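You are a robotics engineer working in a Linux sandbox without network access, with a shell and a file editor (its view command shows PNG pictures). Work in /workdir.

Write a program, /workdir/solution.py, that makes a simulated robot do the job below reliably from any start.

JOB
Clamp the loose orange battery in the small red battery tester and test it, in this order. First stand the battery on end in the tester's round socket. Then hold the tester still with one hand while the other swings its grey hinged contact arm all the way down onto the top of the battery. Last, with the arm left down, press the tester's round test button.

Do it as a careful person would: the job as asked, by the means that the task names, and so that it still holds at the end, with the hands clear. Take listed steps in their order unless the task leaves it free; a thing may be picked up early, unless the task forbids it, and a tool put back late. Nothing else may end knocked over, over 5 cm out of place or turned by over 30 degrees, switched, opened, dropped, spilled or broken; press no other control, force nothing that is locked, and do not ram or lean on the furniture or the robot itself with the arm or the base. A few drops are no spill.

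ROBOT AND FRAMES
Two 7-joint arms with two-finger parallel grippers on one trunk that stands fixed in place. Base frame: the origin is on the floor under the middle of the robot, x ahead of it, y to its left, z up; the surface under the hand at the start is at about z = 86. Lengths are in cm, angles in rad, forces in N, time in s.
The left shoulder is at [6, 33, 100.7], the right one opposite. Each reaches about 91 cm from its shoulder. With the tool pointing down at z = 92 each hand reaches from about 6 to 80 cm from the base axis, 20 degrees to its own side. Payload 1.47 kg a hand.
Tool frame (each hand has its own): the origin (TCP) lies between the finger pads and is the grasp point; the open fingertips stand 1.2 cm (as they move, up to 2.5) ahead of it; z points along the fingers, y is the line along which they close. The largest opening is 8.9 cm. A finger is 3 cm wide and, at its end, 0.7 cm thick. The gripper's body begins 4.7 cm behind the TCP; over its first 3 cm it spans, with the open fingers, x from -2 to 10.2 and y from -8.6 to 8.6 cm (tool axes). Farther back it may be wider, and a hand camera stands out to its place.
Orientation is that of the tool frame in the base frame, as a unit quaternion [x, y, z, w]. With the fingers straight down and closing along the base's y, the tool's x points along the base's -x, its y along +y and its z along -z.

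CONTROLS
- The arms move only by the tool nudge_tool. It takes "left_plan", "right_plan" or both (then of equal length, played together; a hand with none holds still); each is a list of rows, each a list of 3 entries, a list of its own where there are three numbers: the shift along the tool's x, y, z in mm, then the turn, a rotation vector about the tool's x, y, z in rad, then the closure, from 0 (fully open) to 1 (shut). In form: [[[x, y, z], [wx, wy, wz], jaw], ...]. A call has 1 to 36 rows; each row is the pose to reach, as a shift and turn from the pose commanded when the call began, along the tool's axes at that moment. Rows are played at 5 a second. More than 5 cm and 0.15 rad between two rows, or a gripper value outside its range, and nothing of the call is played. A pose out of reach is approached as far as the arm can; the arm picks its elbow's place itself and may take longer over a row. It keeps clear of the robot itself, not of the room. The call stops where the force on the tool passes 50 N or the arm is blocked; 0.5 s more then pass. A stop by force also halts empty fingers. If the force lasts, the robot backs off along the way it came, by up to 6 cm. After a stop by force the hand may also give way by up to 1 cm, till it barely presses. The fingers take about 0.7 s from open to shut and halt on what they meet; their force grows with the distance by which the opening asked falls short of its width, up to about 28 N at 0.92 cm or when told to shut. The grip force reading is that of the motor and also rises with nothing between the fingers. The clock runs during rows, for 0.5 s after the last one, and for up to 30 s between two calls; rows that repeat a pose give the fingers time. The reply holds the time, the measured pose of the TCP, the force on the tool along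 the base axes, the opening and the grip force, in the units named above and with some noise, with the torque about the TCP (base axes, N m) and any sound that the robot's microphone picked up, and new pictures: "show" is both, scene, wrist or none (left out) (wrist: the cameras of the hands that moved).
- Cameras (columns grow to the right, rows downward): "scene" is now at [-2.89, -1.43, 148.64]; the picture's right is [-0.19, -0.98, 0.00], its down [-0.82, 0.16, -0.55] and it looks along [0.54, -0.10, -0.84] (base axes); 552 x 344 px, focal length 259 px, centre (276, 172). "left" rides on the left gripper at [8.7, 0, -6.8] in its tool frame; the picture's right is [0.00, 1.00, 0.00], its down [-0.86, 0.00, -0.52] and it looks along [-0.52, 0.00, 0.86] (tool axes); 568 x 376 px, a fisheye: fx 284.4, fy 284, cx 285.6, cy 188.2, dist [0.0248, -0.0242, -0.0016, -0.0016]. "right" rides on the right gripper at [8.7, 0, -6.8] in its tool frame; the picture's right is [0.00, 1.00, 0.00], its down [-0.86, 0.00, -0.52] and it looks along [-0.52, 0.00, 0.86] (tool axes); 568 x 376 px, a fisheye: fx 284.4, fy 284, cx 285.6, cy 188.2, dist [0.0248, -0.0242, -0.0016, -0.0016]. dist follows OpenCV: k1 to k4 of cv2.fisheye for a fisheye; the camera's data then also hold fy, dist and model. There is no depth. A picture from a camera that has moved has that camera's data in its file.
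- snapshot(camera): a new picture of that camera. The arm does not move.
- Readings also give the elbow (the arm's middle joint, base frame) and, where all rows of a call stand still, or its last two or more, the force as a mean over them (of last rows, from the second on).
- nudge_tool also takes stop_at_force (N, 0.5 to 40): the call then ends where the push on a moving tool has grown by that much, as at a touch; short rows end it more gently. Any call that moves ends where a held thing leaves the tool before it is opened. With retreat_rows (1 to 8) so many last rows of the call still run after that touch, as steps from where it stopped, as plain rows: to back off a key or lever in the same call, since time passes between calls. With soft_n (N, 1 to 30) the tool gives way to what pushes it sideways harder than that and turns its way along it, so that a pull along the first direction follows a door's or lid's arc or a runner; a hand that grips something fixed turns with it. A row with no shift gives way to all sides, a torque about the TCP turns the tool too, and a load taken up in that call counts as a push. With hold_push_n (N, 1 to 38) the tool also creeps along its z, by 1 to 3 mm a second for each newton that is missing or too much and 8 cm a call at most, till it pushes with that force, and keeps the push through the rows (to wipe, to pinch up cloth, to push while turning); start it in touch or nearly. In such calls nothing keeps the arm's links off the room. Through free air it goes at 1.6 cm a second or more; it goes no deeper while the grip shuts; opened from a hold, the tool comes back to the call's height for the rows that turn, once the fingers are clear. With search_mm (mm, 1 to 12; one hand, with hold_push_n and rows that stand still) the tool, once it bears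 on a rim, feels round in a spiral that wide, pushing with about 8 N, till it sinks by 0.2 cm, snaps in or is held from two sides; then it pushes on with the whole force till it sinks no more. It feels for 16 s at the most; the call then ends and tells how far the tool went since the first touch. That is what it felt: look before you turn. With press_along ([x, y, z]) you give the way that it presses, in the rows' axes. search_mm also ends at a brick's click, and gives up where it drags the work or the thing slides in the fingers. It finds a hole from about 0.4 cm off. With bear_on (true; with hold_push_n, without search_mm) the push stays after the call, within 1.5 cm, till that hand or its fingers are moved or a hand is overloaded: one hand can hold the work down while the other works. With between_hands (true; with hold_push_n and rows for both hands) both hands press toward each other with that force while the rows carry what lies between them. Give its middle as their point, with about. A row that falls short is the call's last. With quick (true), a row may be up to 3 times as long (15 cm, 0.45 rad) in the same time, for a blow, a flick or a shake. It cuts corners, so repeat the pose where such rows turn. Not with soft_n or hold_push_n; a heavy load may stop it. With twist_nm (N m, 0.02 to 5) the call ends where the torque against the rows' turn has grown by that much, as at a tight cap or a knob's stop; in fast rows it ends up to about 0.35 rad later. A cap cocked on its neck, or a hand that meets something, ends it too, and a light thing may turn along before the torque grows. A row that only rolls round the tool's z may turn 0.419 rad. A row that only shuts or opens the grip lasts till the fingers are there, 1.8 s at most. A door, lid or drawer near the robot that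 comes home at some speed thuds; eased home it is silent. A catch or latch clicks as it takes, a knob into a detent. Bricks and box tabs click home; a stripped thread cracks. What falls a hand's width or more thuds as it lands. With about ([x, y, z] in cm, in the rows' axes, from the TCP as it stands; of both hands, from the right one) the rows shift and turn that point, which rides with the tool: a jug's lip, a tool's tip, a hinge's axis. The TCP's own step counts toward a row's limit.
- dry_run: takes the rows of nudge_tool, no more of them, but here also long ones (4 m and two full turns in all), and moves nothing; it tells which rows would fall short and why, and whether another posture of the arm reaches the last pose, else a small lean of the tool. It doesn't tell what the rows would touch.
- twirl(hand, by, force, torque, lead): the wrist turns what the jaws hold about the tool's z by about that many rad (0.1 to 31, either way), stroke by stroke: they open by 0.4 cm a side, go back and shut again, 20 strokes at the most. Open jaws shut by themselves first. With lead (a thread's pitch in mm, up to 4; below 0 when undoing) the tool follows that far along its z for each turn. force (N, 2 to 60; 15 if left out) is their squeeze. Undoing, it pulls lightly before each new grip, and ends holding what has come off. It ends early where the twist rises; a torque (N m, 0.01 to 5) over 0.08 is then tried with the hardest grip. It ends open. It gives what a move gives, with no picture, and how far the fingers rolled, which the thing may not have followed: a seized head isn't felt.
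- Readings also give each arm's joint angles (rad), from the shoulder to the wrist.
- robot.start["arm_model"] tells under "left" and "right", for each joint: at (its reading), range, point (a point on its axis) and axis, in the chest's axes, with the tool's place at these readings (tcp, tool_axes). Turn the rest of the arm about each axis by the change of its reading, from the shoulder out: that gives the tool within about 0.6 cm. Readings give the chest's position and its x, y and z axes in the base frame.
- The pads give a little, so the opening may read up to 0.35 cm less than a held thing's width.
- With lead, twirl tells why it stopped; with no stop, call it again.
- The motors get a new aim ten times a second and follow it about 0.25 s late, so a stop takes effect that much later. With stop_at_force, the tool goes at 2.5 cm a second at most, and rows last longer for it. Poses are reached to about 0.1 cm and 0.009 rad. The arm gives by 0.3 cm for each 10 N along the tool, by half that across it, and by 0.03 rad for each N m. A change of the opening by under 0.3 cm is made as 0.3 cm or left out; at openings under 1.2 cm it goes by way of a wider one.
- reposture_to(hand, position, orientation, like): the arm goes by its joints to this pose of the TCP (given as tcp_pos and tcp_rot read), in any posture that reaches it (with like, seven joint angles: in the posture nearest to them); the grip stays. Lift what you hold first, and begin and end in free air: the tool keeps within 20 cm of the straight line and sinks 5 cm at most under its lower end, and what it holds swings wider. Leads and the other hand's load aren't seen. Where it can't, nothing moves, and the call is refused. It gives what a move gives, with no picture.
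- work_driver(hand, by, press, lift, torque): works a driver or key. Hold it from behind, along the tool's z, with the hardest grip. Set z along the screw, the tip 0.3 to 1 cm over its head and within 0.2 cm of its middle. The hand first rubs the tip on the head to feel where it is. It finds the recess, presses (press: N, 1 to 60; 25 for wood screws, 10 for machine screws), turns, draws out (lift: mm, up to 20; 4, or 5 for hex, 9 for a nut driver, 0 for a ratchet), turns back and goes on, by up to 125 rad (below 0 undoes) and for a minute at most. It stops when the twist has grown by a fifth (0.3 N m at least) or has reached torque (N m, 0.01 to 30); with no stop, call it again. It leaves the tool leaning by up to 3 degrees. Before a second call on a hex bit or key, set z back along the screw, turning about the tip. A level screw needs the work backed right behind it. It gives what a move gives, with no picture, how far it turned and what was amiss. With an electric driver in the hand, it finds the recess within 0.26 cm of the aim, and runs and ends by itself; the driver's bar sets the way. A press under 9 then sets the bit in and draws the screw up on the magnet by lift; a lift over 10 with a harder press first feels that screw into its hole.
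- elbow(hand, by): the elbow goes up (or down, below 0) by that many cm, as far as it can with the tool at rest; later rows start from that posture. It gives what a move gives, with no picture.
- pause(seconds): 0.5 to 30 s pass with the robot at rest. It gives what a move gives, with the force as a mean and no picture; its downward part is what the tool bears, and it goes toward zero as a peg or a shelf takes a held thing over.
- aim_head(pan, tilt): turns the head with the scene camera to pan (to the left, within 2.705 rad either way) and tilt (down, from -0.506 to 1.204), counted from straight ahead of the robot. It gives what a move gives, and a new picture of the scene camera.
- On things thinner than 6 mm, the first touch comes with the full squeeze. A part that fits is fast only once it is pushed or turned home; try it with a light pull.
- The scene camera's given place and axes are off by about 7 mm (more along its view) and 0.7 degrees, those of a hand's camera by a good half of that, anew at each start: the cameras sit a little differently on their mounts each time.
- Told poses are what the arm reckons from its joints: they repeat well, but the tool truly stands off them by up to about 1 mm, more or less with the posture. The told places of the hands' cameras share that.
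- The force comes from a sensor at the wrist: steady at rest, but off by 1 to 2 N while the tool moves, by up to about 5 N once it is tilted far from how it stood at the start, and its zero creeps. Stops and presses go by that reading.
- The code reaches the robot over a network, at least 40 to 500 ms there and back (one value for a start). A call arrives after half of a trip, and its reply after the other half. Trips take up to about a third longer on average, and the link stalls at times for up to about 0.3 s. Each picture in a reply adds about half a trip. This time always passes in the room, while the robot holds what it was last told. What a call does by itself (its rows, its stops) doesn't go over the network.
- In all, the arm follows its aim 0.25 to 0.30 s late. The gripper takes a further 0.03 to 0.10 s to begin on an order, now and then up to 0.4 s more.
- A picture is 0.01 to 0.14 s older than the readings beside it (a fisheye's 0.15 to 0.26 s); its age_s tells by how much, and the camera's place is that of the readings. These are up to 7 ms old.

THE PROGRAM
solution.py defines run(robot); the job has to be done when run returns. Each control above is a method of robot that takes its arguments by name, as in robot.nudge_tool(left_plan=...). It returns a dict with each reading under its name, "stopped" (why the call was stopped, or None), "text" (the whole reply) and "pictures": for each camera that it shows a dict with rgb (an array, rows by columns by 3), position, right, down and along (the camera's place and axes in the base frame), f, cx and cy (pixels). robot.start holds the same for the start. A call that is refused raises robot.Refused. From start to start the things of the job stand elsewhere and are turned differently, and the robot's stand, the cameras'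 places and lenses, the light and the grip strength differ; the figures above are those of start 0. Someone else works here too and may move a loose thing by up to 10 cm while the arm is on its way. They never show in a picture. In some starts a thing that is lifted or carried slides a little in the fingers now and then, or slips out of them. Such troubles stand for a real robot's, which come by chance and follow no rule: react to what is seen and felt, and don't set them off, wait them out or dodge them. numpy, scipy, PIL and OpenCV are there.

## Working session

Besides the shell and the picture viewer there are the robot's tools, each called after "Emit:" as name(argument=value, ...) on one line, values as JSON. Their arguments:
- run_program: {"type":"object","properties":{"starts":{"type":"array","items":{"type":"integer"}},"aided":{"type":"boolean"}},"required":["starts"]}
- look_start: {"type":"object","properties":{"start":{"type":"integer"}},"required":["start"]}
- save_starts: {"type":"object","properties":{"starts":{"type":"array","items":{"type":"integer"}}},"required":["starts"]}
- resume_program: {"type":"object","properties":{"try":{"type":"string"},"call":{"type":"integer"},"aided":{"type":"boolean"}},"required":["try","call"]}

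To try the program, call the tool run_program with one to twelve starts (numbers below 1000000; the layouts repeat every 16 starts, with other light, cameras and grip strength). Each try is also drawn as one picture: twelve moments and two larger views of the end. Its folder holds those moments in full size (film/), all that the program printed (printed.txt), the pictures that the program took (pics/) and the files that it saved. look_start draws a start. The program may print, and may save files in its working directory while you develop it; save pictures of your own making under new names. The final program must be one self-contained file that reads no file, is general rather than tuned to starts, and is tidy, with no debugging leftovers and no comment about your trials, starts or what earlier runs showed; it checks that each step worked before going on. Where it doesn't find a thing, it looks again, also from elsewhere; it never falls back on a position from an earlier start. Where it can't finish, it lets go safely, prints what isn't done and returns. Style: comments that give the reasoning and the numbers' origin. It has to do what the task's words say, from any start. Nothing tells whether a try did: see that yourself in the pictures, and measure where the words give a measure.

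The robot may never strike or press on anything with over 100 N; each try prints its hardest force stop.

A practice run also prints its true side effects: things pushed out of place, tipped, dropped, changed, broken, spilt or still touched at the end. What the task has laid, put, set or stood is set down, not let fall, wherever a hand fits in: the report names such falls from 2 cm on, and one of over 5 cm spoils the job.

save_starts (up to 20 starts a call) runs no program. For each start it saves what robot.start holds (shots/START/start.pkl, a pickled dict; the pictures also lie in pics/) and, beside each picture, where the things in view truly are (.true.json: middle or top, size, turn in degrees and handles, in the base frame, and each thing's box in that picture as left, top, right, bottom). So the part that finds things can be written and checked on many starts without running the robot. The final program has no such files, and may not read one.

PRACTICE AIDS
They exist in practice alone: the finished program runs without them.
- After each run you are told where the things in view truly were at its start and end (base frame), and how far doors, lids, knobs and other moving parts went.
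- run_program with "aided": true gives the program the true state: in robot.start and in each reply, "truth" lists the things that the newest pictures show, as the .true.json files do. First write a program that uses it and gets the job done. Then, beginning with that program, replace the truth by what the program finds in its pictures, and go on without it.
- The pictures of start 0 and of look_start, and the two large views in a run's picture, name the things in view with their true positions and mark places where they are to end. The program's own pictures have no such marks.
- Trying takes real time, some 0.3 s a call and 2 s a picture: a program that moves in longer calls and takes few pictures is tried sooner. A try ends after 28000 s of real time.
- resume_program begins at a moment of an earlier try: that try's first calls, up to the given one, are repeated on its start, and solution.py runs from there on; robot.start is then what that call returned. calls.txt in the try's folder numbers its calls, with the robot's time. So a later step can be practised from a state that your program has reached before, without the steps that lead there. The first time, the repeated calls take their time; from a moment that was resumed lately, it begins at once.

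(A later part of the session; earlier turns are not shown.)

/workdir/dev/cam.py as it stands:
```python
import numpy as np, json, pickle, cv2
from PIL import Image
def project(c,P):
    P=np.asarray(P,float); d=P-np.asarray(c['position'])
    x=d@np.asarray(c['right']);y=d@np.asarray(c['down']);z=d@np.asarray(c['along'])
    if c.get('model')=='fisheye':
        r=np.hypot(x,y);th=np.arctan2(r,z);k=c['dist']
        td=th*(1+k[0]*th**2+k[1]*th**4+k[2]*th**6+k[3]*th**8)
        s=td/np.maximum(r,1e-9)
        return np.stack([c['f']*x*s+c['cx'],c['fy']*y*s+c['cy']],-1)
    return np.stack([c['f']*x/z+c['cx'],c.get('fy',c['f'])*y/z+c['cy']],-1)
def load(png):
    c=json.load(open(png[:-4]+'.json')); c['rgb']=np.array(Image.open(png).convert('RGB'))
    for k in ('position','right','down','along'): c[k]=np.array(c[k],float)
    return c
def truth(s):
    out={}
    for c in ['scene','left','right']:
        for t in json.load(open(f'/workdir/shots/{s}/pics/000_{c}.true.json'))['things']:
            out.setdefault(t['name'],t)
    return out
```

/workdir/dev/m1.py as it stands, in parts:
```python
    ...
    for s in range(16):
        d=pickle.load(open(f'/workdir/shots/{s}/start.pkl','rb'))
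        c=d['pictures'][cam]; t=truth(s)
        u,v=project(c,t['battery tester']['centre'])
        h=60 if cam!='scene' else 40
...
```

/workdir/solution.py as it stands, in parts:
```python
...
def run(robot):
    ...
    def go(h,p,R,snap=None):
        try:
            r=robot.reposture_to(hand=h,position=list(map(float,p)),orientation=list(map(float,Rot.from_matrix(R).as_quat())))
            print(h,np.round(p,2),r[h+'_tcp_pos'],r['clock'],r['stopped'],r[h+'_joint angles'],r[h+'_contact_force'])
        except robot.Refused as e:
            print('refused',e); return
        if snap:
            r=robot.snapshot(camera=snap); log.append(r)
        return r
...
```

View /workdir/view/m.png

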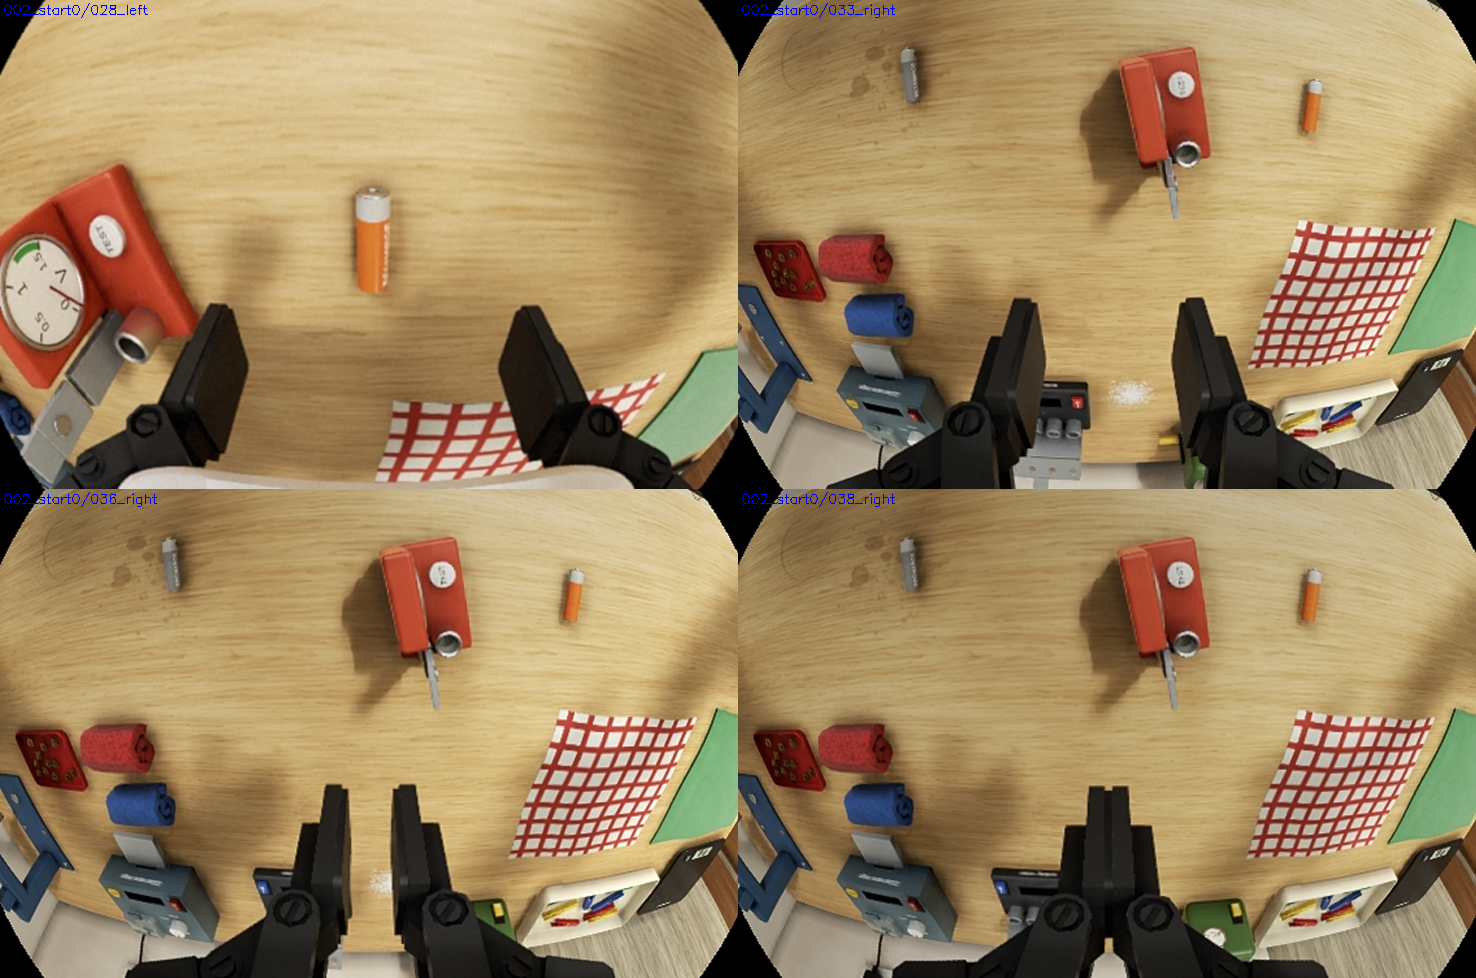

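```bash
cd /workdir/dev; cat > tri.py <<'E'
from cam import *
from scipy.optimize import least_squares
from scipy.spatial.transform import Rotation as Rot
np.set_printoptions(precision=2,suppress=True)
# mean of the truth in the tester's frame
A={}
for s in range(16):
    t=truth(s); c=np.array(t['battery tester']['centre']); c[2]=86
    ax=t['battery tester contact arm']['axis']; yaw=np.arctan2(-ax[1],-ax[0]); R=Rot.from_euler('z',yaw).as_matrix()
    for k,p in dict(slot=t['tester slot']['top'],btn=t['battery tester test button']['handles'][0],piv=t['battery tester contact arm']['pivot'],arm=t['battery tester contact arm']['centre'],h=t['battery tester contact arm']['handles'][0]).items():
        A.setdefault(k,[]).append((np.array(p)-c)@R)
for k in A: print(k,np.mean(A[k],0),np.std(A[k],0))
O={3:dict(b=(293,166),s=(308,323)),6:dict(b=(294,137),s=(307,300)),9:dict(b=(203,157),s=(367,196),d=(218,283),c=(389,358),a1=(361,456),a2=(442,453),p1=(341,303),p2=(414,301)),11:dict(b=(207,154),s=(361,207),d=(224,275),c=(367,374),a1=(336,460),a2=(402,459),p1=(331,310),p2=(395,308)),14:dict(b=(257,136),s=(342,247),d=(203,255),c=(302,394)),17:dict(b=(199,210),s=(303,137),d=(272,297),c=(378,288),a1=(381,406),a2=(440,364)),19:dict(b=(238,254),s=(218,133))}
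C={k:load(f'/workdir/runs/002_start0/pics/{k:03d}_left.png') for k in O}
names=['b','s','d','c','a1','a2','p1','p2']
def res(x):
    r=[x[:3]/.4,x[3:6]/.007]
    for k,o in O.items():
        c=dict(C[k]); M=np.c_[c['right'],c['down'],c['along']]; c['position']=c['position']+M@x[:3]
        M=M@Rot.from_rotvec(x[3:6]).as_matrix(); c['right'],c['down'],c['along']=M.T
        for n,uv in o.items():
            i=names.index(n); r.append((project(c,x[6+3*i:9+3*i])-((np.array(uv)+.5)/2.4+[176,90]))/.4)
    return np.concatenate(r)
s=least_squares(res,np.r_[np.zeros(6),np.tile([39,-7,90],len(names))]); print(s.x[:3],np.degrees(s.x[3:6]),np.std(s.fun))
R=Rot.from_euler('z',-167.3,degrees=True).as_matrix()
for i,n in enumerate(names): print(n,(s.x[6+3*i:9+3*i]-[39,-7.1,86])@R)
import pickle
for s in range(16):
    d=pickle.load(open(f'/workdir/shots/{s}/start.pkl','rb'))
    o=[]
    for h in ('left','right'):
        c=d['pictures'][h]; R=Rot.from_quat(d[h+'_tcp_rot']).as_matrix()
        o+=[np.array(d[h+'_tcp_pos']).round(0),(c['position']-d[h+'_tcp_pos'])@R,c['along']@R,c['f']]
    print(s,*o,d['pictures']['left']['cx'],d['pictures']['left']['rgb'].shape,d['chest position'])
E
python tri.py
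```

```text
slot [-3.49 -0.75  1.9 ] [0.05 0.05 0.  ]
btn [ 1.99 -1.45  1.9 ] [0.03 0.05 0.  ]
piv [0.01 1.26 7.2 ] [0.04 0.05 0.  ]
arm [-3.5   1.52  9.6 ] [0.03 0.05 0.  ]
h [-3.5   1.71 11.4 ] [0.04 0.05 0.  ]
[-0.17  0.18  0.12] [-0.01  0.31 -0.86] 0.9481701731429036
b [ 2.06 -1.43  1.99]
s [-3.29 -0.79  3.79]
d [1.57 1.37 5.31]
c [-3.35  1.16  9.15]
a1 [-2.32  1.74 11.94]
a2 [-4.38  1.63 12.09]
p1 [-2.21  0.97  6.9 ]
p2 [-4.45  1.06  6.83]
0 [ 38.   8. 121.] [ 8.76 -0.05 -6.83] [-0.52 -0.    0.85] 284.4 [ 36. -16. 120.] [ 8.67  0.   -6.76] [-0.52 -0.    0.86] 284.4 285.6 (376, 568, 3) [-0.01, 0.01, 100.69]
1 [ 36.  16. 118.] [ 8.64  0.08 -6.83] [-0.52  0.    0.86] 284.4 [ 36. -16. 116.] [ 8.65  0.   -6.76] [-0.52  0.    0.86] 284.4 285.6 (376, 568, 3) [0.01, 0.0, 100.7]
2 [ 36.  16. 116.] [ 8.59  0.   -6.84] [-0.52  0.    0.85] 284.4 [ 33. -21. 113.] [ 8.64  0.02 -6.78] [-0.52  0.    0.86] 284.4 285.6 (376, 568, 3) [-0.01, -0.0, 100.69]
3 [ 36.  15. 121.] [ 8.62 -0.13 -6.85] [-0.52 -0.    0.86] 284.4 [ 37. -13. 121.] [ 8.69 -0.02 -6.73] [-0.52 -0.    0.86] 284.4 285.6 (376, 568, 3) [-0.02, 0.0, 100.7]
4 [ 37.  13. 117.] [ 8.7  -0.08 -6.8 ] [-0.52 -0.    0.86] 284.4 [ 35. -18. 114.] [ 8.66  0.02 -6.73] [-0.52 -0.    0.86] 284.4 285.6 (376, 568, 3) [-0.01, -0.0, 100.73]
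5 [ 32.   3. 115.] [ 8.62 -0.09 -6.85] [-0.52  0.    0.86] 284.4 [ 33. -21. 120.] [ 8.64 -0.01 -6.75] [-0.52 -0.    0.86] 284.4 285.6 (376, 568, 3) [0.0, -0.01, 100.72]
6 [ 36.  15. 114.] [ 8.69 -0.06 -6.84] [-0.52 -0.    0.86] 284.4 [ 34. -20. 114.] [ 8.67 -0.01 -6.76] [-0.52 -0.    0.86] 284.4 285.6 (376, 568, 3) [0.0, 0.0, 100.71]
7 [ 38.  10. 113.] [ 8.59  0.07 -6.83] [-0.52 -0.    0.86] 284.4 [ 34. -20. 121.] [ 8.67  0.01 -6.75] [-0.52 -0.    0.86] 284.4 285.6 (376, 568, 3) [-0.01, 0.0, 100.68]
8 [ 35.  17. 117.] [ 8.73 -0.05 -6.83] [-0.52 -0.    0.86] 284.4 [ 37. -11. 122.] [ 8.64  0.   -6.74] [-0.52 -0.    0.86] 284.4 285.6 (376, 568, 3) [0.0, 0.0, 100.68]
9 [ 37.  13. 122.] [ 8.7  -0.08 -6.82] [-0.52  0.    0.86] 284.4 [ 36. -15. 120.] [ 8.67  0.   -6.73] [-0.52  0.    0.86] 284.4 285.6 (376, 568, 3) [0.0, 0.01, 100.69]
10 [ 35.  17. 116.] [ 8.58 -0.05 -6.85] [-0.52  0.    0.86] 284.4 [ 37. -12. 121.] [ 8.66  0.   -6.73] [-0.52  0.    0.86] 284.4 285.6 (376, 568, 3) [-0.0, -0.01, 100.71]
11 [ 37.  13. 117.] [ 8.69  0.06 -6.83] [-0.52 -0.    0.86] 284.4 [ 31. -24. 122.] [ 8.65  0.01 -6.78] [-0.52 -0.    0.86] 284.4 285.6 (376, 568, 3) [-0.0, 0.0, 100.69]
12 [ 35.  17. 122.] [ 8.65  0.05 -6.82] [-0.52  0.    0.86] 284.4 [ 35. -18. 118.] [ 8.66  0.02 -6.74] [-0.52  0.    0.86] 284.4 285.6 (376, 568, 3) [-0.0, 0.01, 100.7]
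13 [ 46.   3. 113.] [ 8.73  0.02 -6.81] [-0.52 -0.    0.86] 284.4 [ 34. -31. 113.] [ 8.66  0.02 -6.74] [-0.52 -0.    0.86] 284.4 285.6 (376, 568, 3) [0.01, 0.0, 100.69]
14 [ 36.  15. 113.] [ 8.63 -0.06 -6.85] [-0.52  0.    0.86] 284.4 [ 37. -11. 116.] [ 8.65 -0.02 -6.75] [-0.52 -0.    0.86] 284.4 285.6 (376, 568, 3) [0.01, -0.0, 100.69]
15 [ 36.  16. 123.] [ 8.6   0.01 -6.83] [-0.52  0.    0.86] 284.4 [ 35. -18. 115.] [ 8.64  0.02 -6.74] [-0.52  0.    0.86] 284.4 285.6 (376, 568, 3) [-0.01, 0.0, 100.69]
```

```bash
cd /workdir; mkdir -p src; cat > solution.py <<'E'
import numpy as np, pickle
from scipy.spatial.transform import Rotation as Rot
def unit(v): v=np.asarray(v,float); return v/np.linalg.norm(v)
CAMP=np.array([8.7,0,-6.8]); CAMR=np.array([[0,1,0],[-.855,0,-.5186],[-.5186,0,.855]]).T
def look(p,target,down):
    z=unit(np.array(target)-p); x=unit(np.cross(down,z)); y=np.cross(z,x)
    R=np.c_[x,y,z]@CAMR.T; R=Rot.from_matrix(R).as_matrix()
    return p-R@CAMP,R
def run(robot):
    log=[]
    T={}
    for t in robot.start['truth']: T.setdefault(t['name'],t)
    c=np.array(T['battery tester']['centre'])
    def go(h,p,R,snap=None):
        try:
            r=robot.reposture_to(hand=h,position=list(map(float,p)),orientation=list(map(float,Rot.from_matrix(R).as_quat())))
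            print(h,np.round(p,2),r[h+'_tcp_pos'],r['clock'],r['stopped'],r[h+'_joint angles'],r[h+'_contact_force'])
        except robot.Refused as e:
            print('refused',e); return
        if snap:
            r=robot.snapshot(camera=snap); log.append(r)
        return r
    D=np.diag([-1.,1,-1])
    go('left',[35,30,120],D)
    g=np.array([45,8,102.])
    R1=np.c_[[0,0,1],[1,0,0],[0,1,0]].astype(float)
    R2=np.c_[[-1,0,0],[0,0,1],[0,1,0]].astype(float)
    go('right',g+[0,0,8],R1); go('right',g,R1)
    for k,R in enumerate((R1,R2)):
        go('right',g,R)
        p,Rl=look(g+[0,-6,32],g+[0,-6,0],np.array([0,1,0.])); go('left',p,Rl,'left')
        p,Rl=look(g+[0,0,18],g+[0,0,0],np.array([0,1,0.])); go('left',p,Rl)
        for j in ([.5,.84,1.] if k==0 else [.84,0]):
            r=robot.nudge_tool(right_plan=[[[0,0,0],[0,0,0],j]]*2)
            log.append(robot.snapshot(camera='left'))
        go('left',p+[0,10,15],Rl)
    pickle.dump(log,open('log.pkl','wb'))
E
```

```text
(no output)
```

Emit:
run_program(starts=[5], aided=true)

```text
start 5: the program ran to its end; ended at 39 s after 23 calls; force stops 0; side effects: none; picture: runs/003_start5/film.png
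truly, at the start (base frame, cm): rechargeable battery middle [37.5, 7.0, 86.7], turned -90.0 degrees; tester slot top [37.4, -13.0, 87.9], turned 112.0 degrees; battery tester middle [35.4, -10.0, 90.2], turned 112.0 degrees; battery tester contact arm middle [35.3, -13.8, 95.6], turned to 95.0 degrees (shut 0.0, open 95.0); battery tester test button middle [36.0, -7.6, 87.7], slid to -0.0 (shut 0.0, open 0.2); rechargeable battery middle [34.5, -30.0, 86.7], turned -90.0 degrees; rolled socks middle [53.5, -42.0, 88.3]
truly, at the end (base frame, cm): rechargeable battery middle [37.5, 7.0, 86.7], turned -90.0 degrees; battery tester middle [35.4, -10.0, 90.2], turned 112.0 degrees; battery tester contact arm middle [35.3, -13.8, 95.6], turned to 95.0 degrees (shut 0.0, open 95.0); battery tester test button middle [36.0, -7.6, 87.7], slid to -0.0 (shut 0.0, open 0.2); checked tea towel middle [62.7, 19.8, 86.1], its own corners [[50.5, 32.3, 86.1], [50.0, 8.5, 86.1], [74.1, 7.8, 86.1], [74.6, 31.7, 86.1]], 100% lying open; middle bench drawer middle [42.2, -13.3, 72.2], slid to 0.0 (shut 0.0, open 32.8); wind-up lantern power switch middle [83.6, 7.8, 89.0], slid to -0.0 (shut 0.0, open 1.2); left bench drawer middle [42.2, 37.4, 72.1], slid to 0.0 (shut 0.0, open 32.8); rechargeable battery middle [34.5, -30.0, 86.7], turned -90.0 degrees; battery charger power switch middle [77.5, -16.5, 88.4], slid to 0.0 (shut 0.0, open 1.2); wind-up lantern middle [89.0, 5.0, 98.3], turned -90.0 degrees; clothes peg jaw middle [85.0, 21.1, 86.9], turned to -0.0 degrees (shut 0.0, open 17.0)
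truly, parts that move: battery tester contact arm turns from 0 (shut) to 95 (open) degrees: 95 at the start, 95 to 95 on the way, 95 at the end; battery tester test button slides from 0 (shut) to 2 (open) mm: -0 at the start, -0 to -0 on the way, -0 at the end; middle bench drawer slides from 0 (shut) to 328 (open) mm: 0 at the start, 0 to 0 on the way, 0 at the end; wind-up lantern power switch slides from 0 (shut) to 12 (open) mm: -0 at the start, -0 to -0 on the way, -0 at the end; left bench drawer slides from 0 (shut) to 328 (open) mm: 0 at the start, 0 to 0 on the way, 0 at the end; battery charger power switch slides from 0 (shut) to 12 (open) mm: 0 at the start, 0 to 0 on the way, 0 at the end; clothes peg jaw turns from 0 (shut) to 17 (open) degrees: -0 at the start, -0 to -0 on the way, -0 at the end
left [ 35  30 120] [35.06, 29.87, 120.0] 2.4 None [0.869, -0.6, -0.433, 1.824, -0.251, 1.864, -2.707] [0.1, -0.2, 0.2]
right [ 45.   8. 110.] [44.99, 8.04, 109.96] 5.3 None [2.262, -1.091, -1.344, 2.248, 1.154, 0.232, -2.224] [-0.5, -1.4, 4.9]
right [ 45.   8. 102.] [44.96, 8.0, 102.01] 6.7 None [2.318, -1.271, -1.478, 2.286, 1.14, 0.173, -2.431] [-0.7, -1.7, 5.0]
right [ 45.   8. 102.] [45.0, 7.99, 102.05] 7.8 None [2.318, -1.3, -1.47, 2.295, 1.079, 0.145, -2.386] [-0.7, -1.8, 5.0]
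left [ 45.     5.91 123.67] [44.99, 5.93, 123.67] 11.4 None [0.276, -0.129, 0.07, 1.545, 0.52, 1.531, -1.199] [-0.2, 0.1, -0.7]
left [ 45.    11.91 109.67] [44.97, 11.95, 109.69] 13.7 None [0.426, -0.278, -0.159, 2.068, 0.513, 1.234, -1.443] [0.3, 0.1, 0.0]
left [ 45.    21.91 124.67] [44.95, 21.98, 124.71] 21.9 None [0.342, -0.201, -0.335, 1.541, 0.489, 1.758, -1.454] [0.3, 0.0, -0.3]
right [ 45.   8. 102.] [45.03, 7.99, 101.92] 28.2 None [0.932, 0.18, -0.511, 2.278, 1.957, 1.363, 2.255] [-0.7, -2.0, 5.2]
left [ 45.     5.91 123.67] [44.92, 5.91, 123.65] 29.7 None [0.471, -0.133, -0.103, 1.552, 0.496, 1.517, -1.182] [0.1, 0.0, -0.5]
left [ 45.    11.91 109.67] [44.95, 11.96, 109.69] 32.1 None [0.417, -0.276, -0.154, 2.068, 0.518, 1.236, -1.452] [0.1, 0.0, -0.2]
left [ 45.    21.91 124.67] [44.99, 21.91, 124.67] 38.4 None [0.333, -0.202, -0.328, 1.548, 0.492, 1.754, -1.456] [0.1, -0.2, -0.4]
```

```bash
cd /workdir/dev; cat > grip.py <<'E'
from cam import *
from scipy.spatial.transform import Rotation as Rot
L=pickle.load(open('/workdir/runs/003_start5/log.pkl','rb'))
def rect(r,plane,off,ur,vr,s):
    c=r['pictures']['left']; R=Rot.from_quat(r['right_tcp_rot']).as_matrix(); p=np.array(r['right_tcp_pos'])
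    u=np.arange(ur[0],ur[1],1/s); v=np.arange(vr[0],vr[1],1/s); U,V=np.meshgrid(u,v)
    P=np.stack([U,U*0+off,V],-1) if plane=='xz' else np.stack([U*0+off,U,V],-1)
    uv=project(c,P@R.T+p).astype(np.float32)-.5
    im=cv2.remap(c['rgb'],uv[...,0],uv[...,1],cv2.INTER_CUBIC); im=(255*(im/255.)**.7).astype(np.uint8)
    st=1 if s>30 else 5
    for a in range(-40,41,st):
        x=int((a-ur[0])*s); y=int((a-vr[0])*s)
        cv2.putText(im,str(a),(x-4,12),0,.35,(0,0,255)); cv2.putText(im,str(a),(0,y+4),0,.35,(0,0,255))
        for b in range(-40,41,st): cv2.circle(im,(x,int((b-vr[0])*s)),1,(0,255,0),-1)
    return im[:480,:480]
T=[rect(L[0],'xz',0,(-17,23),(-34,6),12),rect(L[2],'xz',1.0,(-6,6),(-8,4),40),rect(L[4],'yz',0,(-20,20),(-34,6),12),rect(L[5],'yz',0,(-6,6),(-8,4),40)]
Image.fromarray(np.vstack([np.hstack(T[:2]),np.hstack(T[2:])])).save('/workdir/view/m.png')
for r in L: print(Rot.from_quat(r['right_tcp_rot']).as_matrix().round(1)[2],r['right_finger_gap'])
E
sed -i "s/^T=\[.*/T=[rect(L[0],'yz',0,(-20,20),(-34,6),12),rect(L[2],'yz',1.5,(-6,6),(-8,4),40),rect(L[4],'xz',0,(-17,23),(-34,6),12),rect(L[5],'xz',1.2,(-6,6),(-8,4),40)]/" grip.py; python grip.py
```

```text
Traceback (most recent call last):
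  File "/workdir/dev/grip.py", line 16, in <module>
    T=[rect(L[0],'yz',0,(-20,20),(-34,6),12),rect(L[2],'yz',1.5,(-6,6),(-8,4),40),rect(L[4],'xz',0,(-17,23),(-34,6),12),rect(L[5],'xz',1.2,(-6,6),(-8,4),40)]
       ~~~~^^^^^^^^^^^^^^^^^^^^^^^^^^^^^^^^^
  File "/workdir/dev/grip.py", line 5, in rect
    c=r['pictures']['left']; R=Rot.from_quat(r['right_tcp_rot']).as_matrix(); p=np.array(r['right_tcp_pos'])
                                             ~^^^^^^^^^^^^^^^^^
KeyError: 'right_tcp_rot'
```

View /workdir/view/m.png

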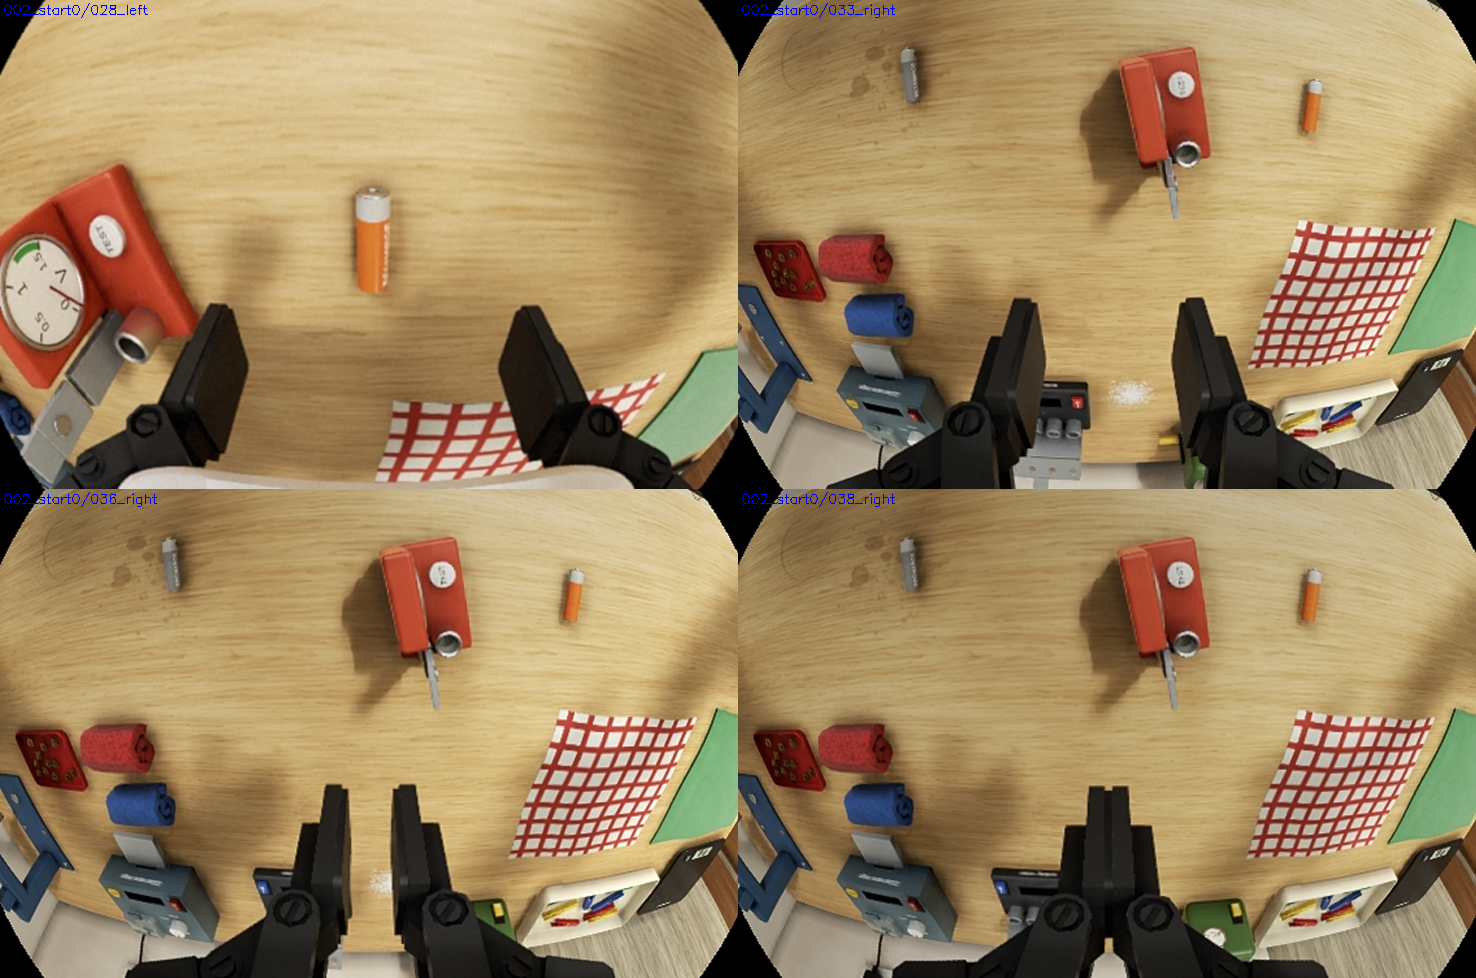

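```bash
cd /workdir/dev; python - <<'E'
import re
s=open('grip.py').read()
s=s.replace("R=Rot.from_quat(r['right_tcp_rot']).as_matrix(); p=np.array(r['right_tcp_pos'])","R=np.c_[[0,0,1],[1,0,0],[0,1,0]] if plane=='yz' else np.c_[[-1,0,0],[0,0,1],[0,1,0]]; p=np.array([45,8,102.])")
s=s[:s.rindex('for r in L')]+"print([k for k in L[0]], L[0]['text'])\n"
open('grip.py','w').write(s)
E
python grip.py
```

```text
['stopped', 'text', 'taken', 'truth', 'pictures'] taken
```

View /workdir/view/m.png

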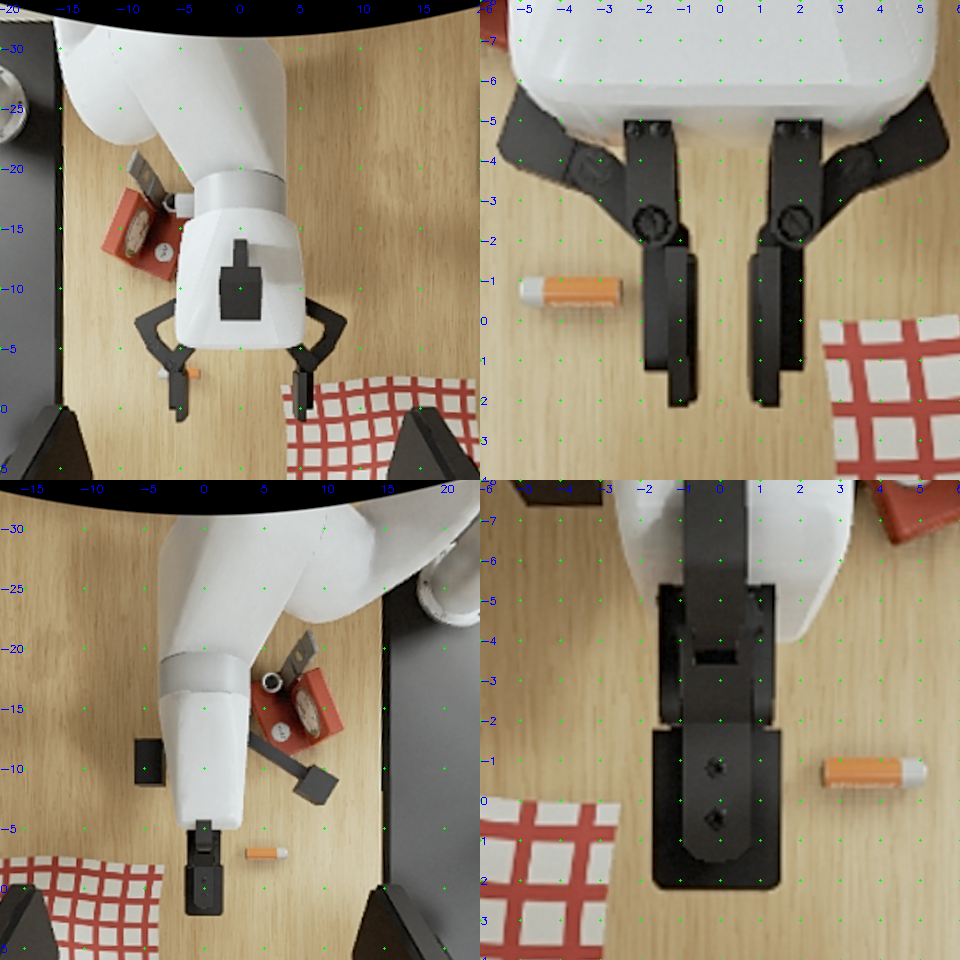

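```bash
cd /workdir; cat > src/00_head.py <<'E'
"""Clamp the orange battery in the red battery tester and test it."""
import itertools
from collections import namedtuple

import cv2
import numpy as np
from scipy import ndimage
from scipy.spatial.transform import Rotation

SIDES = ("left", "right")
X, Y, Z = np.eye(3)

SOCKET = np.array([-3.5, -0.75, 3.7])
SOCKET_FLOOR = 1.9
BUTTON = np.array([2.0, -1.45, 1.9])
HINGE = np.array([-3.5, 1.25, 7.2])
CELL_RADIUS, CELL_LENGTH = 0.7, 5.0

FULL_OPENING = 8.9
# The fingertips' two rounded corners: centres (tool axes, jaws nearly shut) and radius.
TIP_CORNERS = np.array([[-1.25, 0, 2.15], [1.25, 0, 2.15]])
TIP_RADIUS = 0.35
TIP_THICKNESS = 0.7
CAMERA_PLACE = np.array([8.7, 0, -6.8])


class Trouble(Exception):
    """A step didn't work; the message says what was seen or felt."""
E
cat > src/10_geom.py <<'E'
# ---------------------------------------------------------------- geometry (poses are 4 x 4)

def unit(v):
    v = np.asarray(v, float)
    return v / np.maximum(np.linalg.norm(v, axis=-1, keepdims=True), 1e-12)


def turn(axis, degrees):
    return Rotation.from_rotvec(np.radians(degrees) * axis).as_matrix()


def pose(place, axes=np.eye(3)):
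    result = np.eye(4)
    result[:3, :3], result[:3, 3] = axes, place
    return result


def shifted(frame, by):
    return pose(frame[:3, 3] + by, frame[:3, :3])


def out_of(frame, points):
    return np.asarray(points) @ frame[:3, :3].T + frame[:3, 3]


def into(frame, points):
    return (np.asarray(points) - frame[:3, 3]) @ frame[:3, :3]


def leaning(heading, lean, camera_low=True):
    """Tool axes with the wrist leaning toward a heading and the jaws closing level (degrees)."""
    down = np.diag([1.0, -1, -1] if camera_low else [-1.0, 1, -1])
    return turn(Z, heading) @ turn(Y, lean) @ down


def touching(axes, point, normal):
    """The pose at which the shut fingertips just touch a surface at this point."""
    inward = -normal @ axes
    # A tip edge that lies flat touches with its middle, a slanted one with its lower corner.
    slant = np.clip(inward * 8, -1, 1)
    tip = TIP_CORNERS[1] * [slant[0], 0, 1] + TIP_RADIUS * unit(inward * [1, 0, 1] + 0.05 * Z)
    return pose(point - axes @ (tip + TIP_THICKNESS * slant[1] * Y), axes)
E
cat > src/20_kin.py <<'E'
# ---------------------------------------------------------------- choosing postures

# One way to do a step with one arm: its key poses, the joints at each, the balls that the arm
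# fills on the way, and how awkward it is.
Way = namedtuple("Way", "side poses joints balls cost")

# Balls that wrap the hand (x, y, z in tool axes, radius): fingers, linkage, body, plug, camera.
HAND_BALLS = np.array([[0, 0, 0.5, 2.6], [0, 3.5, -5.5, 3.6], [0, -3.5, -5.5, 3.6],
                       [0, 0, -10.5, 5.5], [0, 0, -17, 5.5], [-4.6, 0, -10.3, 2.8],
                       [9.3, 0, -8.2, 2.6]])
# Radii along the arm: upper arm (2), elbow, forearm (4), wrist (2).
LINK_RADII = np.array([7, 7, 8, 6.5, 5.5, 5.5, 6, 6.5, 5.5])
BALL_RADII = np.r_[LINK_RADII, HAND_BALLS[:, 3]]
# Elbow up and a little outward, wrist bent a right angle: far from all limits.
EASY_JOINTS = np.array([0.9, -0.3, -0.4, 1.8, 0.0, 1.5, 0.0])
EASY_WEIGHTS = np.array([0.3, 0.3, 0.5, 0.3, 0.3, 0.3, 0.02])


class Chain:
    """An arm's kinematics from robot.start, for many postures at once."""

    def __init__(self, start, side):
        model = start["arm_model"][side]
        chest = pose(start["chest position"], np.transpose(start["chest axes"]))
        self.side = side
        self.zero = np.array(model["at"])
        self.low, self.high = np.transpose(model["range"])
        self.points = out_of(chest, model["point"])
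        self.axes = unit(np.array(model["axis"]) @ chest[:3, :3].T)
        self.tool = chest @ pose(model["tcp"], np.transpose(model["tool_axes"]))

    def forward(self, joints):
        """Tool poses, and a point on each joint's axis with its direction."""
        frame = np.tile(np.eye(4), (len(joints), 1, 1))
        step = frame.copy()
        points, axes = [], []
        for angles, point, axis in zip((joints - self.zero).T, self.points, self.axes):
            points.append(frame[:, :3, :3] @ point + frame[:, :3, 3])
            axes.append(frame[:, :3, :3] @ axis)
            step[:, :3, :3] = Rotation.from_rotvec(angles[:, None] * axis).as_matrix()
            step[:, :3, 3] = point - step[:, :3, :3] @ point
            frame = frame @ step
        return frame @ self.tool, np.stack(points, 1), np.stack(axes, 1)

    def cramp(self, joints):
        """How far each joint is inside the last 0.5 rad of its range, signed."""
        return joints - np.clip(joints, self.low + 0.5, self.high - 0.5)

    def solve(self, goals, seeds, rounds):
        """Damped least squares; the spare freedom stays near the seed and off the limits."""
        joints, lever = seeds.copy(), 30.0      # 30 cm of shift weigh as much as 1 rad
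        for left in range(rounds, -1, -1):
            tools, points, axes = self.forward(joints)
            twist = Rotation.from_matrix(goals[:, :3, :3] @ tools[:, :3, :3].swapaxes(1, 2))
            error = np.c_[(goals - tools)[:, :3, 3] / lever, twist.as_rotvec()]
            if not left:
                return joints, np.linalg.norm(error, axis=1) < 0.005
            rows = np.concatenate([np.cross(axes, tools[:, None, :3, 3] - points) / lever, axes], 2)
            drift = (0.2 * EASY_WEIGHTS * (seeds - joints) - 0.6 * self.cramp(joints)) * (left > 3)
            error -= np.einsum("nj,nji->ni", drift, rows)
            normal = rows.swapaxes(1, 2) @ rows + 0.003 * np.eye(6)
            step = drift + (rows @ np.linalg.solve(normal, error[..., None]))[..., 0]
            step /= np.maximum(1, np.abs(step).max(1, keepdims=True) / 0.4)
            joints = np.clip(joints + step, self.low + 0.12, self.high - 0.12)

    def balls(self, joints):
        """Centres of the balls of BALL_RADII."""
        tools, points, axes = self.forward(joints)
        shoulder, upper, elbow, wrist = points[:, 1:5].swapaxes(0, 1)
        knee = wrist + axes[:, 4] * np.sum((elbow - wrist) * axes[:, 4], 1, keepdims=True)
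        heel = points[:, 6] + axes[:, 6] * np.sum((wrist - points[:, 6]) * axes[:, 6], 1,
                                                  keepdims=True)
        links = [(shoulder + upper) / 2, upper, elbow]
        links += [knee + (wrist - knee) * share for share in (0.2, 0.4, 0.6, 0.8, 1)] + [heel]
        hand = HAND_BALLS[:, :3] @ tools[:, :3, :3].swapaxes(1, 2) + tools[:, None, :3, 3]
        return np.concatenate([np.stack(links, 1), hand], 1)

    def awkwardness(self, joints, balls, bench):
        """Postures cost for nearing a limit, the bench, the head's mast or the bench's far side."""
        links = balls[:, :len(LINK_RADII)]
        over_bench = links[..., 2] - LINK_RADII - bench
        off_mast = np.hypot(links[..., 0] + 4, links[..., 1]) - LINK_RADII
        # Nothing tells how tall the things beyond the work are, so links out there stay high.
        beyond = np.minimum(links[..., 0] + LINK_RADII - 68, 32 - over_bench)
        near = np.maximum(np.maximum(7 - over_bench, 10 - off_mast), beyond / 2).max(1)
        return ((joints - EASY_JOINTS) ** 2 @ EASY_WEIGHTS + 25 * (self.cramp(joints) ** 2).sum(1)
                + 0.15 * np.maximum(near, 0) ** 2)

    def ways(self, options, bench):
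        """All ways through the options, each (key poses, cost of its own), the easiest first."""
        seeds = np.array([EASY_JOINTS + [-0.7 * swivel, 0, swivel, 0, 0, 0, roll]
                          for swivel in (-0.7, 0, 0.7) for roll in (-1.7, 1.7)])
        poses = np.repeat([keys for keys, _ in options], len(seeds), 0)
        cost = np.repeat([float(own) for _, own in options], len(seeds))
        joints = np.tile(seeds, (len(options), 1))
        track, filled = [], []
        for goals in poses.swapaxes(0, 1):
            joints, reached = self.solve(goals, joints, 8 if track else 30)
            track.append(joints)
            filled.append(self.balls(joints))
            cost += np.where(reached, self.awkwardness(joints, filled[-1], bench), np.inf) \
                / poses.shape[1]
        track, filled = np.stack(track, 1), np.stack(filled, 1)
        return [Way(self.side, poses[i], track[i], filled[i], cost[i])
                for i in np.argsort(cost) if np.isfinite(cost[i])]


def clearance(balls, others):
    """Least gap between one arm's balls (key, ball, 3) and each of many (way, key, ball, 3)."""
    apart = np.linalg.norm(others[:, :, None, :, None] - balls[None, None, :, None, :], axis=-1)
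    return (apart - BALL_RADII - BALL_RADII[:, None]).min((1, 2, 3, 4))


def best_pairs(firsts, seconds):
    """For each way of one arm the best way of the other at the same time: (cost, first, second)."""
    pairs = []
    if seconds:
        balls = np.array([way.balls for way in seconds])
        costs = np.array([way.cost for way in seconds])
        for first in firsts:
            gaps = clearance(first.balls, balls)
            total = first.cost + costs + 0.4 * np.maximum(5 - gaps, 0) ** 2
            best = np.argmin(total)
            if gaps[best] > 0.5:
                pairs.append((total[best], first, seconds[best]))
    return pairs
E
cat > src/40_arm.py <<'E'
# ---------------------------------------------------------------- moving

class Arm:
    """One arm: goals in the base frame, played as rows from where the tool reads."""

    def __init__(self, robot, side, readings):
        self.robot, self.side, self.readings = robot, side, readings
        self.chain = Chain(robot.start, side)
        self.opening = FULL_OPENING

    def read(self, name):
        return np.array(self.readings[f"{self.side}_{name}"], float)

    @property
    def tool(self):
        return pose(self.read("tcp_pos"), Rotation.from_quat(self.read("tcp_rot")).as_matrix())

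    @property
    def balls(self):
        return self.chain.balls(self.read("joint angles")[None])

    def play(self, steps, **options):
        """Plays rows of (shift in cm, turn) and tells why they were stopped, if they were."""
        jaw = float(np.clip(1 - self.opening / FULL_OPENING, 0, 1))
        rows = [[(10 * step[:3]).tolist(), step[3:].tolist(), jaw] for step in steps]
        reply = self.robot.nudge_tool(**{f"{self.side}_plan": rows}, **options)
        self.readings.update(reply)
        return reply["stopped"]

    def move(self, *goals, speed=15.0, **options):
        """Straight lines through the goals at this speed (cm/s), faster if 36 rows need it."""
        back = np.linalg.inv(self.tool)
        ends = np.array([np.r_[local[:3, 3], Rotation.from_matrix(local[:3, :3]).as_rotvec()]
                         for local in [np.eye(4)] + [back @ goal for goal in goals]])
        legs = np.diff(ends, axis=0)
        counts = np.maximum(np.linalg.norm(legs[:, :3], axis=1) / (speed / 5),
                            np.linalg.norm(legs[:, 3:], axis=1) / 0.12) + 1e-6
        counts = np.ceil(counts * min(1, (36 - len(goals)) / counts.sum())).astype(int)
        return self.play([begin + leg * (row + 1) / count
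                          for begin, leg, count in zip(ends, legs, counts)
                          for row in range(count)], **options)

    def shift(self, by, **options):
        return self.move(shifted(self.tool, by), **options)

    def grip(self, opening):
        """Drives the jaws to an opening and gives the one that they reach."""
        self.opening = opening
        self.play(np.zeros((3, 6)))
        return float(self.read("finger_gap"))

    def swing_to(self, goal, joints):
        """By the joints to a pose in free air; False where the robot finds no way."""
        try:
            reply = self.robot.reposture_to(
                hand=self.side, position=goal[:3, 3].tolist(), like=joints.tolist(),
                orientation=Rotation.from_matrix(goal[:3, :3]).as_quat().tolist())
        except self.robot.Refused:
            return False
        self.readings.update(reply)
        return not reply["stopped"]
E
cat > dev/aided_job.py <<'E'
np.set_printoptions(precision=2, suppress=True, linewidth=200)
def above(p, bench, h=21): return shifted(p, Z * max(0, bench + h - p[2, 3]))
def arm_dirs(a):
    a = np.radians(a); return np.array([0, -np.cos(a), np.sin(a)]), np.array([0, np.sin(a), np.cos(a)])
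def push_pose(T, axes, a, off=0.2, r=3.9):
    d, n = arm_dirs(a); return T @ touching(axes, HINGE + r * d + off * n, n)
def run(robot):
    rd = dict(robot.start); A = {s: Arm(robot, s, rd) for s in SIDES}
    def tr(r=None):
        D = {}
        for t in (r or rd)['truth']: D.setdefault(t['name'], t)
        return D
    def snap(c):
        D = tr(robot.snapshot(camera=c))
        print('  truth', [(k[-7:], v.get('centre'), v.get('tilt'), v.get('yaw'), v.get('now')) for k, v in D.items() if 'tester' in k and 'slot' not in k or k.startswith('rech')])
    def rep(n, a, s=None, goal=None):
        print(n, 't', rd['clock'], a.side, a.tool[:3, 3], 'err', None if goal is None else (a.tool - goal)[:3, 3], 'F', a.read('contact_force'), 'gap', a.read('finger_gap'), 'q', a.read('joint angles'), s, [l for l in rd['text'].split('\n') if not l.startswith(('left_', 'right_', 'chest', 'head', 'clock'))])
    D = tr(); bench = 86
    T = pose(D['battery tester']['centre'][:2] + [bench], turn(Z, D['battery tester']['yaw']))
    b = np.array(D['rechargeable battery']['centre']); head = 180; up = turn(Z, head) @ X
    def park(a):
        if a.tool[2, 3] < bench + 20: a.move(above(a.tool, bench))
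        w = a.chain.ways([([pose([33, 32 if a.side == 'left' else -32, bench + 30], leaning(180, 0))], 0)], bench)[0]
        print('park', a.swing_to(w.poses[0], w.joints[0]))
    def goto(w):
        a = A[w.side]
        if a.tool[2, 3] < bench + 20: a.move(above(a.tool, bench))
        ok = a.swing_to(w.poses[0], w.joints[0]); print('plan', w.cost, w.joints[0], w.joints[-1]); rep('goto', a, ok, w.poses[0]); return a
    lean = 55
    R = leaning(head, lean, False)
    corner = b + up * 1.35 + Z * (-0.7 + 0.1 + TIP_RADIUS)
    G = pose(corner - R @ TIP_CORNERS[0], R)
    inhand = into(G, b)
    best = []
    for s in SIDES:
        pk = A[s].chain.ways([([above(G, bench), G], 0)], bench)
        opts = []
        for az in (-120, -105, -90, -75):
            Rp = leaning(az, 90 - lean); P = T @ pose(SOCKET + Z * 2.5 - Rp @ inhand, Rp)
            opts.append(([above(P, bench), P], ((az + 95) / 30) ** 2))
        pl = A[s].chain.ways(opts, bench)
        if pk and pl: best.append((pk[0].cost + pl[0].cost, pk[0], pl[0])); print(s, pk[0].cost, pl[0].cost)
    _, pk, pl = min(best, key=lambda x: x[0])
    o = A[SIDES[1 - SIDES.index(pk.side)]]; park(o)
    a = goto(pk); a.opening = 3.4
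    rep('pre', a, a.move(shifted(G, 5 * Z))); snap(a.side)
    rep('pre', a, a.move(shifted(G, 1 * Z)), shifted(G, Z))
    rep('touch', a, a.move(shifted(G, -.6 * Z), speed=.7, stop_at_force=3), G)
    rep('still', a, a.play(np.zeros((3, 6))), G)
    rep('up', a, a.shift(.12 * Z), G)
    rep('grip', a, a.grip(0), G); snap(a.side)
    G2 = a.tool
    rep('lift', a, a.shift(5 * Z)); snap(a.side)
    goto(pl); snap(a.side)
    Rp = pl.poses[1][:3, :3]; P = pose(out_of(T, SOCKET + 2.5 * Z) - Rp @ into(G2, b), Rp)
    rep('hover', a, a.move(shifted(P, 1.5 * Z)))
    rep('hover', a, a.move(shifted(P, .4 * Z), speed=3), P); snap(a.side)
    rep('in', a, a.move(shifted(P, -2.6 * Z), speed=1, stop_at_force=4), P); snap(a.side)
    rep('open', a, a.grip(2.4), P); snap(a.side)
    a.move(shifted(a.tool, -4 * Rp[:, 2]), speed=5); snap(a.side)
    park(a)
    holds, pushes = [], []
    for l in (20, 30, 40, 50):
        for low in (True, False):
            R = leaning(0, l, low); H = T @ pose(np.array([3.4, 2.25, 7.3]) - R @ [0, 0, 1.0], R)
            holds.append(([above(shifted(H, -5 * H[:3, 2]), bench), H], ((l - 35) / 25) ** 2))
    for l in (15, 25, 35, 45):
        for back in (0, 15, 30):
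            for low in (True, False):
                R = turn(X, -back) @ leaning(180, l, low); S = push_pose(T, R, 95, 1.2)
                pushes.append(([above(S, bench), S, push_pose(T, R, 0)], ((l - 20) / 30) ** 2 + ((back - 20) / 30) ** 2))
    pairs = []
    for s, u in (SIDES, SIDES[::-1]):
        pairs += best_pairs(A[s].chain.ways(holds, bench), A[u].chain.ways(pushes, bench))
    c, hw, pw = min(pairs, key=lambda x: x[0]); print('pair', c, clearance(hw.balls, pw.balls[None]))
    h = goto(hw); h.opening = 4.2; H = hw.poses[1]
    h.move(shifted(H, -5 * H[:3, 2])); snap(h.side)
    rep('hold', h, h.move(H, speed=5), H); rep('hold', h, h.grip(0), H); snap(h.side)
    p = goto(pw); p.grip(0.0); R = T[:3, :3].T @ pw.poses[1][:3, :3]
    rep('behind', p, p.move(pw.poses[1], speed=8), pw.poses[1]); snap(p.side); snap('scene')
    for a0 in (90, 60, 30):
        g = [push_pose(T, R, x) for x in (a0, a0 - 10, a0 - 20)]
        rep('swing', p, p.move(*g, speed=2, stop_at_force=25), g[-1]); print(h.read('contact_force')); snap(p.side)
    for k in range(2):
        rep('down', p, p.shift(-1.2 * Z, speed=1, stop_at_force=8), push_pose(T, R, 0)); snap(p.side)
    p.shift(3 * Z); snap(p.side); snap(h.side); park(p)
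    h.grip(4.2); h.move(shifted(H, -5 * H[:3, 2])); park(h)
    opts = []
    for az in (-20, 0, 20):
        for low in (True, False):
            R = turn(Z, az) @ turn(X, 25) @ leaning(0, 0, low); B = T @ touching(R, BUTTON, Z)
            opts.append(([above(shifted(B, -10 * B[:3, 2]), bench), B], (az / 25) ** 2))
    w = min((A[s].chain.ways(opts, bench)[0] for s in SIDES), key=lambda w: w.cost)
    a = goto(w); a.grip(0); B = w.poses[1]
    a.move(shifted(B, -10 * B[:3, 2]), shifted(B, Z)); snap(a.side)
    for k in range(3):
        rep('press', a, a.shift(-1.4 * Z if k == 0 else -.4 * Z, speed=.7, stop_at_force=4), B); snap(a.side)
    snap('scene')
    rep('off', a, a.move(shifted(B, -10 * B[:3, 2]))); snap(a.side); park(a)
E
cat src/00_head.py src/10_geom.py src/20_kin.py src/40_arm.py dev/aided_job.py > solution.py; python - <<'E'
import pickle,time,solution as S,numpy as np
st=pickle.load(open('shots/0/start.pkl','rb'))
for s in S.SIDES:
    c=S.Chain(st,s); print(c.forward(np.array([[0.932, 0.18, -0.511, 2.278, 1.957, 1.363, 2.255],[0.417, -0.276, -0.154, 2.068, 0.518, 1.236, -1.452]]))[0][:,:3,3])
    G=S.pose([35,7,88.5],S.leaning(180,55,False)); t=time.time()
    for w in c.ways([([S.above(G,86),G],0)],86): print(w.cost,w.joints[-1],w.balls[-1][[2,7]].ravel())
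    print(time.time()-t)
E
```

```text
[[ 45.    -7.99 101.92]
 [ 44.97  11.95 109.66]]
1.2811797276895798 [ 1.02 -0.26  0.02  2.78 -1.57  0.78  2.35] [  4.6   35.07 130.35  17.84  12.41 107.03]
1.3102319726809442 [ 0.91 -0.26  0.13  2.78 -1.55  0.76  2.35] [  3.86  34.64 130.34  17.84  12.41 107.03]
1.4048430600354416 [ 1.64 -0.31 -0.57  2.78 -1.63  0.95  2.35] [  9.19  37.59 129.93  17.83  12.43 107.01]
2.0920398572033188 [-0.04 -0.53  1.03  2.8  -1.33  0.35  2.28] [ -6.42  28.01 127.28  17.61  12.79 106.7 ]
2.5292023693326544 [-0.2  -0.77  1.2   2.85 -0.99  0.13  2.04] [-11.62  24.54 123.15  16.75  13.78 105.48]
3.4387681150223655 [-0.22 -0.93  1.46  2.93  0.04  0.03  1.29] [-15.47  22.93 118.68  13.58  14.32 100.95]
0.015456199645996094
[[ 45.     7.99 101.92]
 [ 44.96 -11.96 109.65]]
0.8423526896156599 [ 1.27  0.13 -0.03  2.34 -1.38  0.91  2.31] [  8.83 -24.36 129.03  17.71   1.38 106.83]
0.8738965301564358 [ 1.13  0.13  0.11  2.34 -1.39  0.92  2.31] [  9.31 -24.51 129.02  17.72   1.39 106.85]
1.040577322554666 [ 1.84  0.16 -0.62  2.35 -1.33  0.83  2.29] [  6.52 -23.58 128.92  17.65   1.29 106.75]
1.2785498491952083 [ 0.6   0.17  0.67  2.34 -1.45  1.    2.32] [ 11.6  -25.25 128.87  17.76   1.46 106.9 ]
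4.803250743253794 [-0.61 -0.54  1.75  2.4  -0.94  0.47  2.08] [ -4.04 -19.78 125.4   16.91   0.37 105.69]
12.609343052529102 [-0.5  -0.95  1.7   2.47 -0.01  0.27  1.41] [-12.8  -16.88 117.22  14.1   -0.5  101.67]
0.014573812484741211
```

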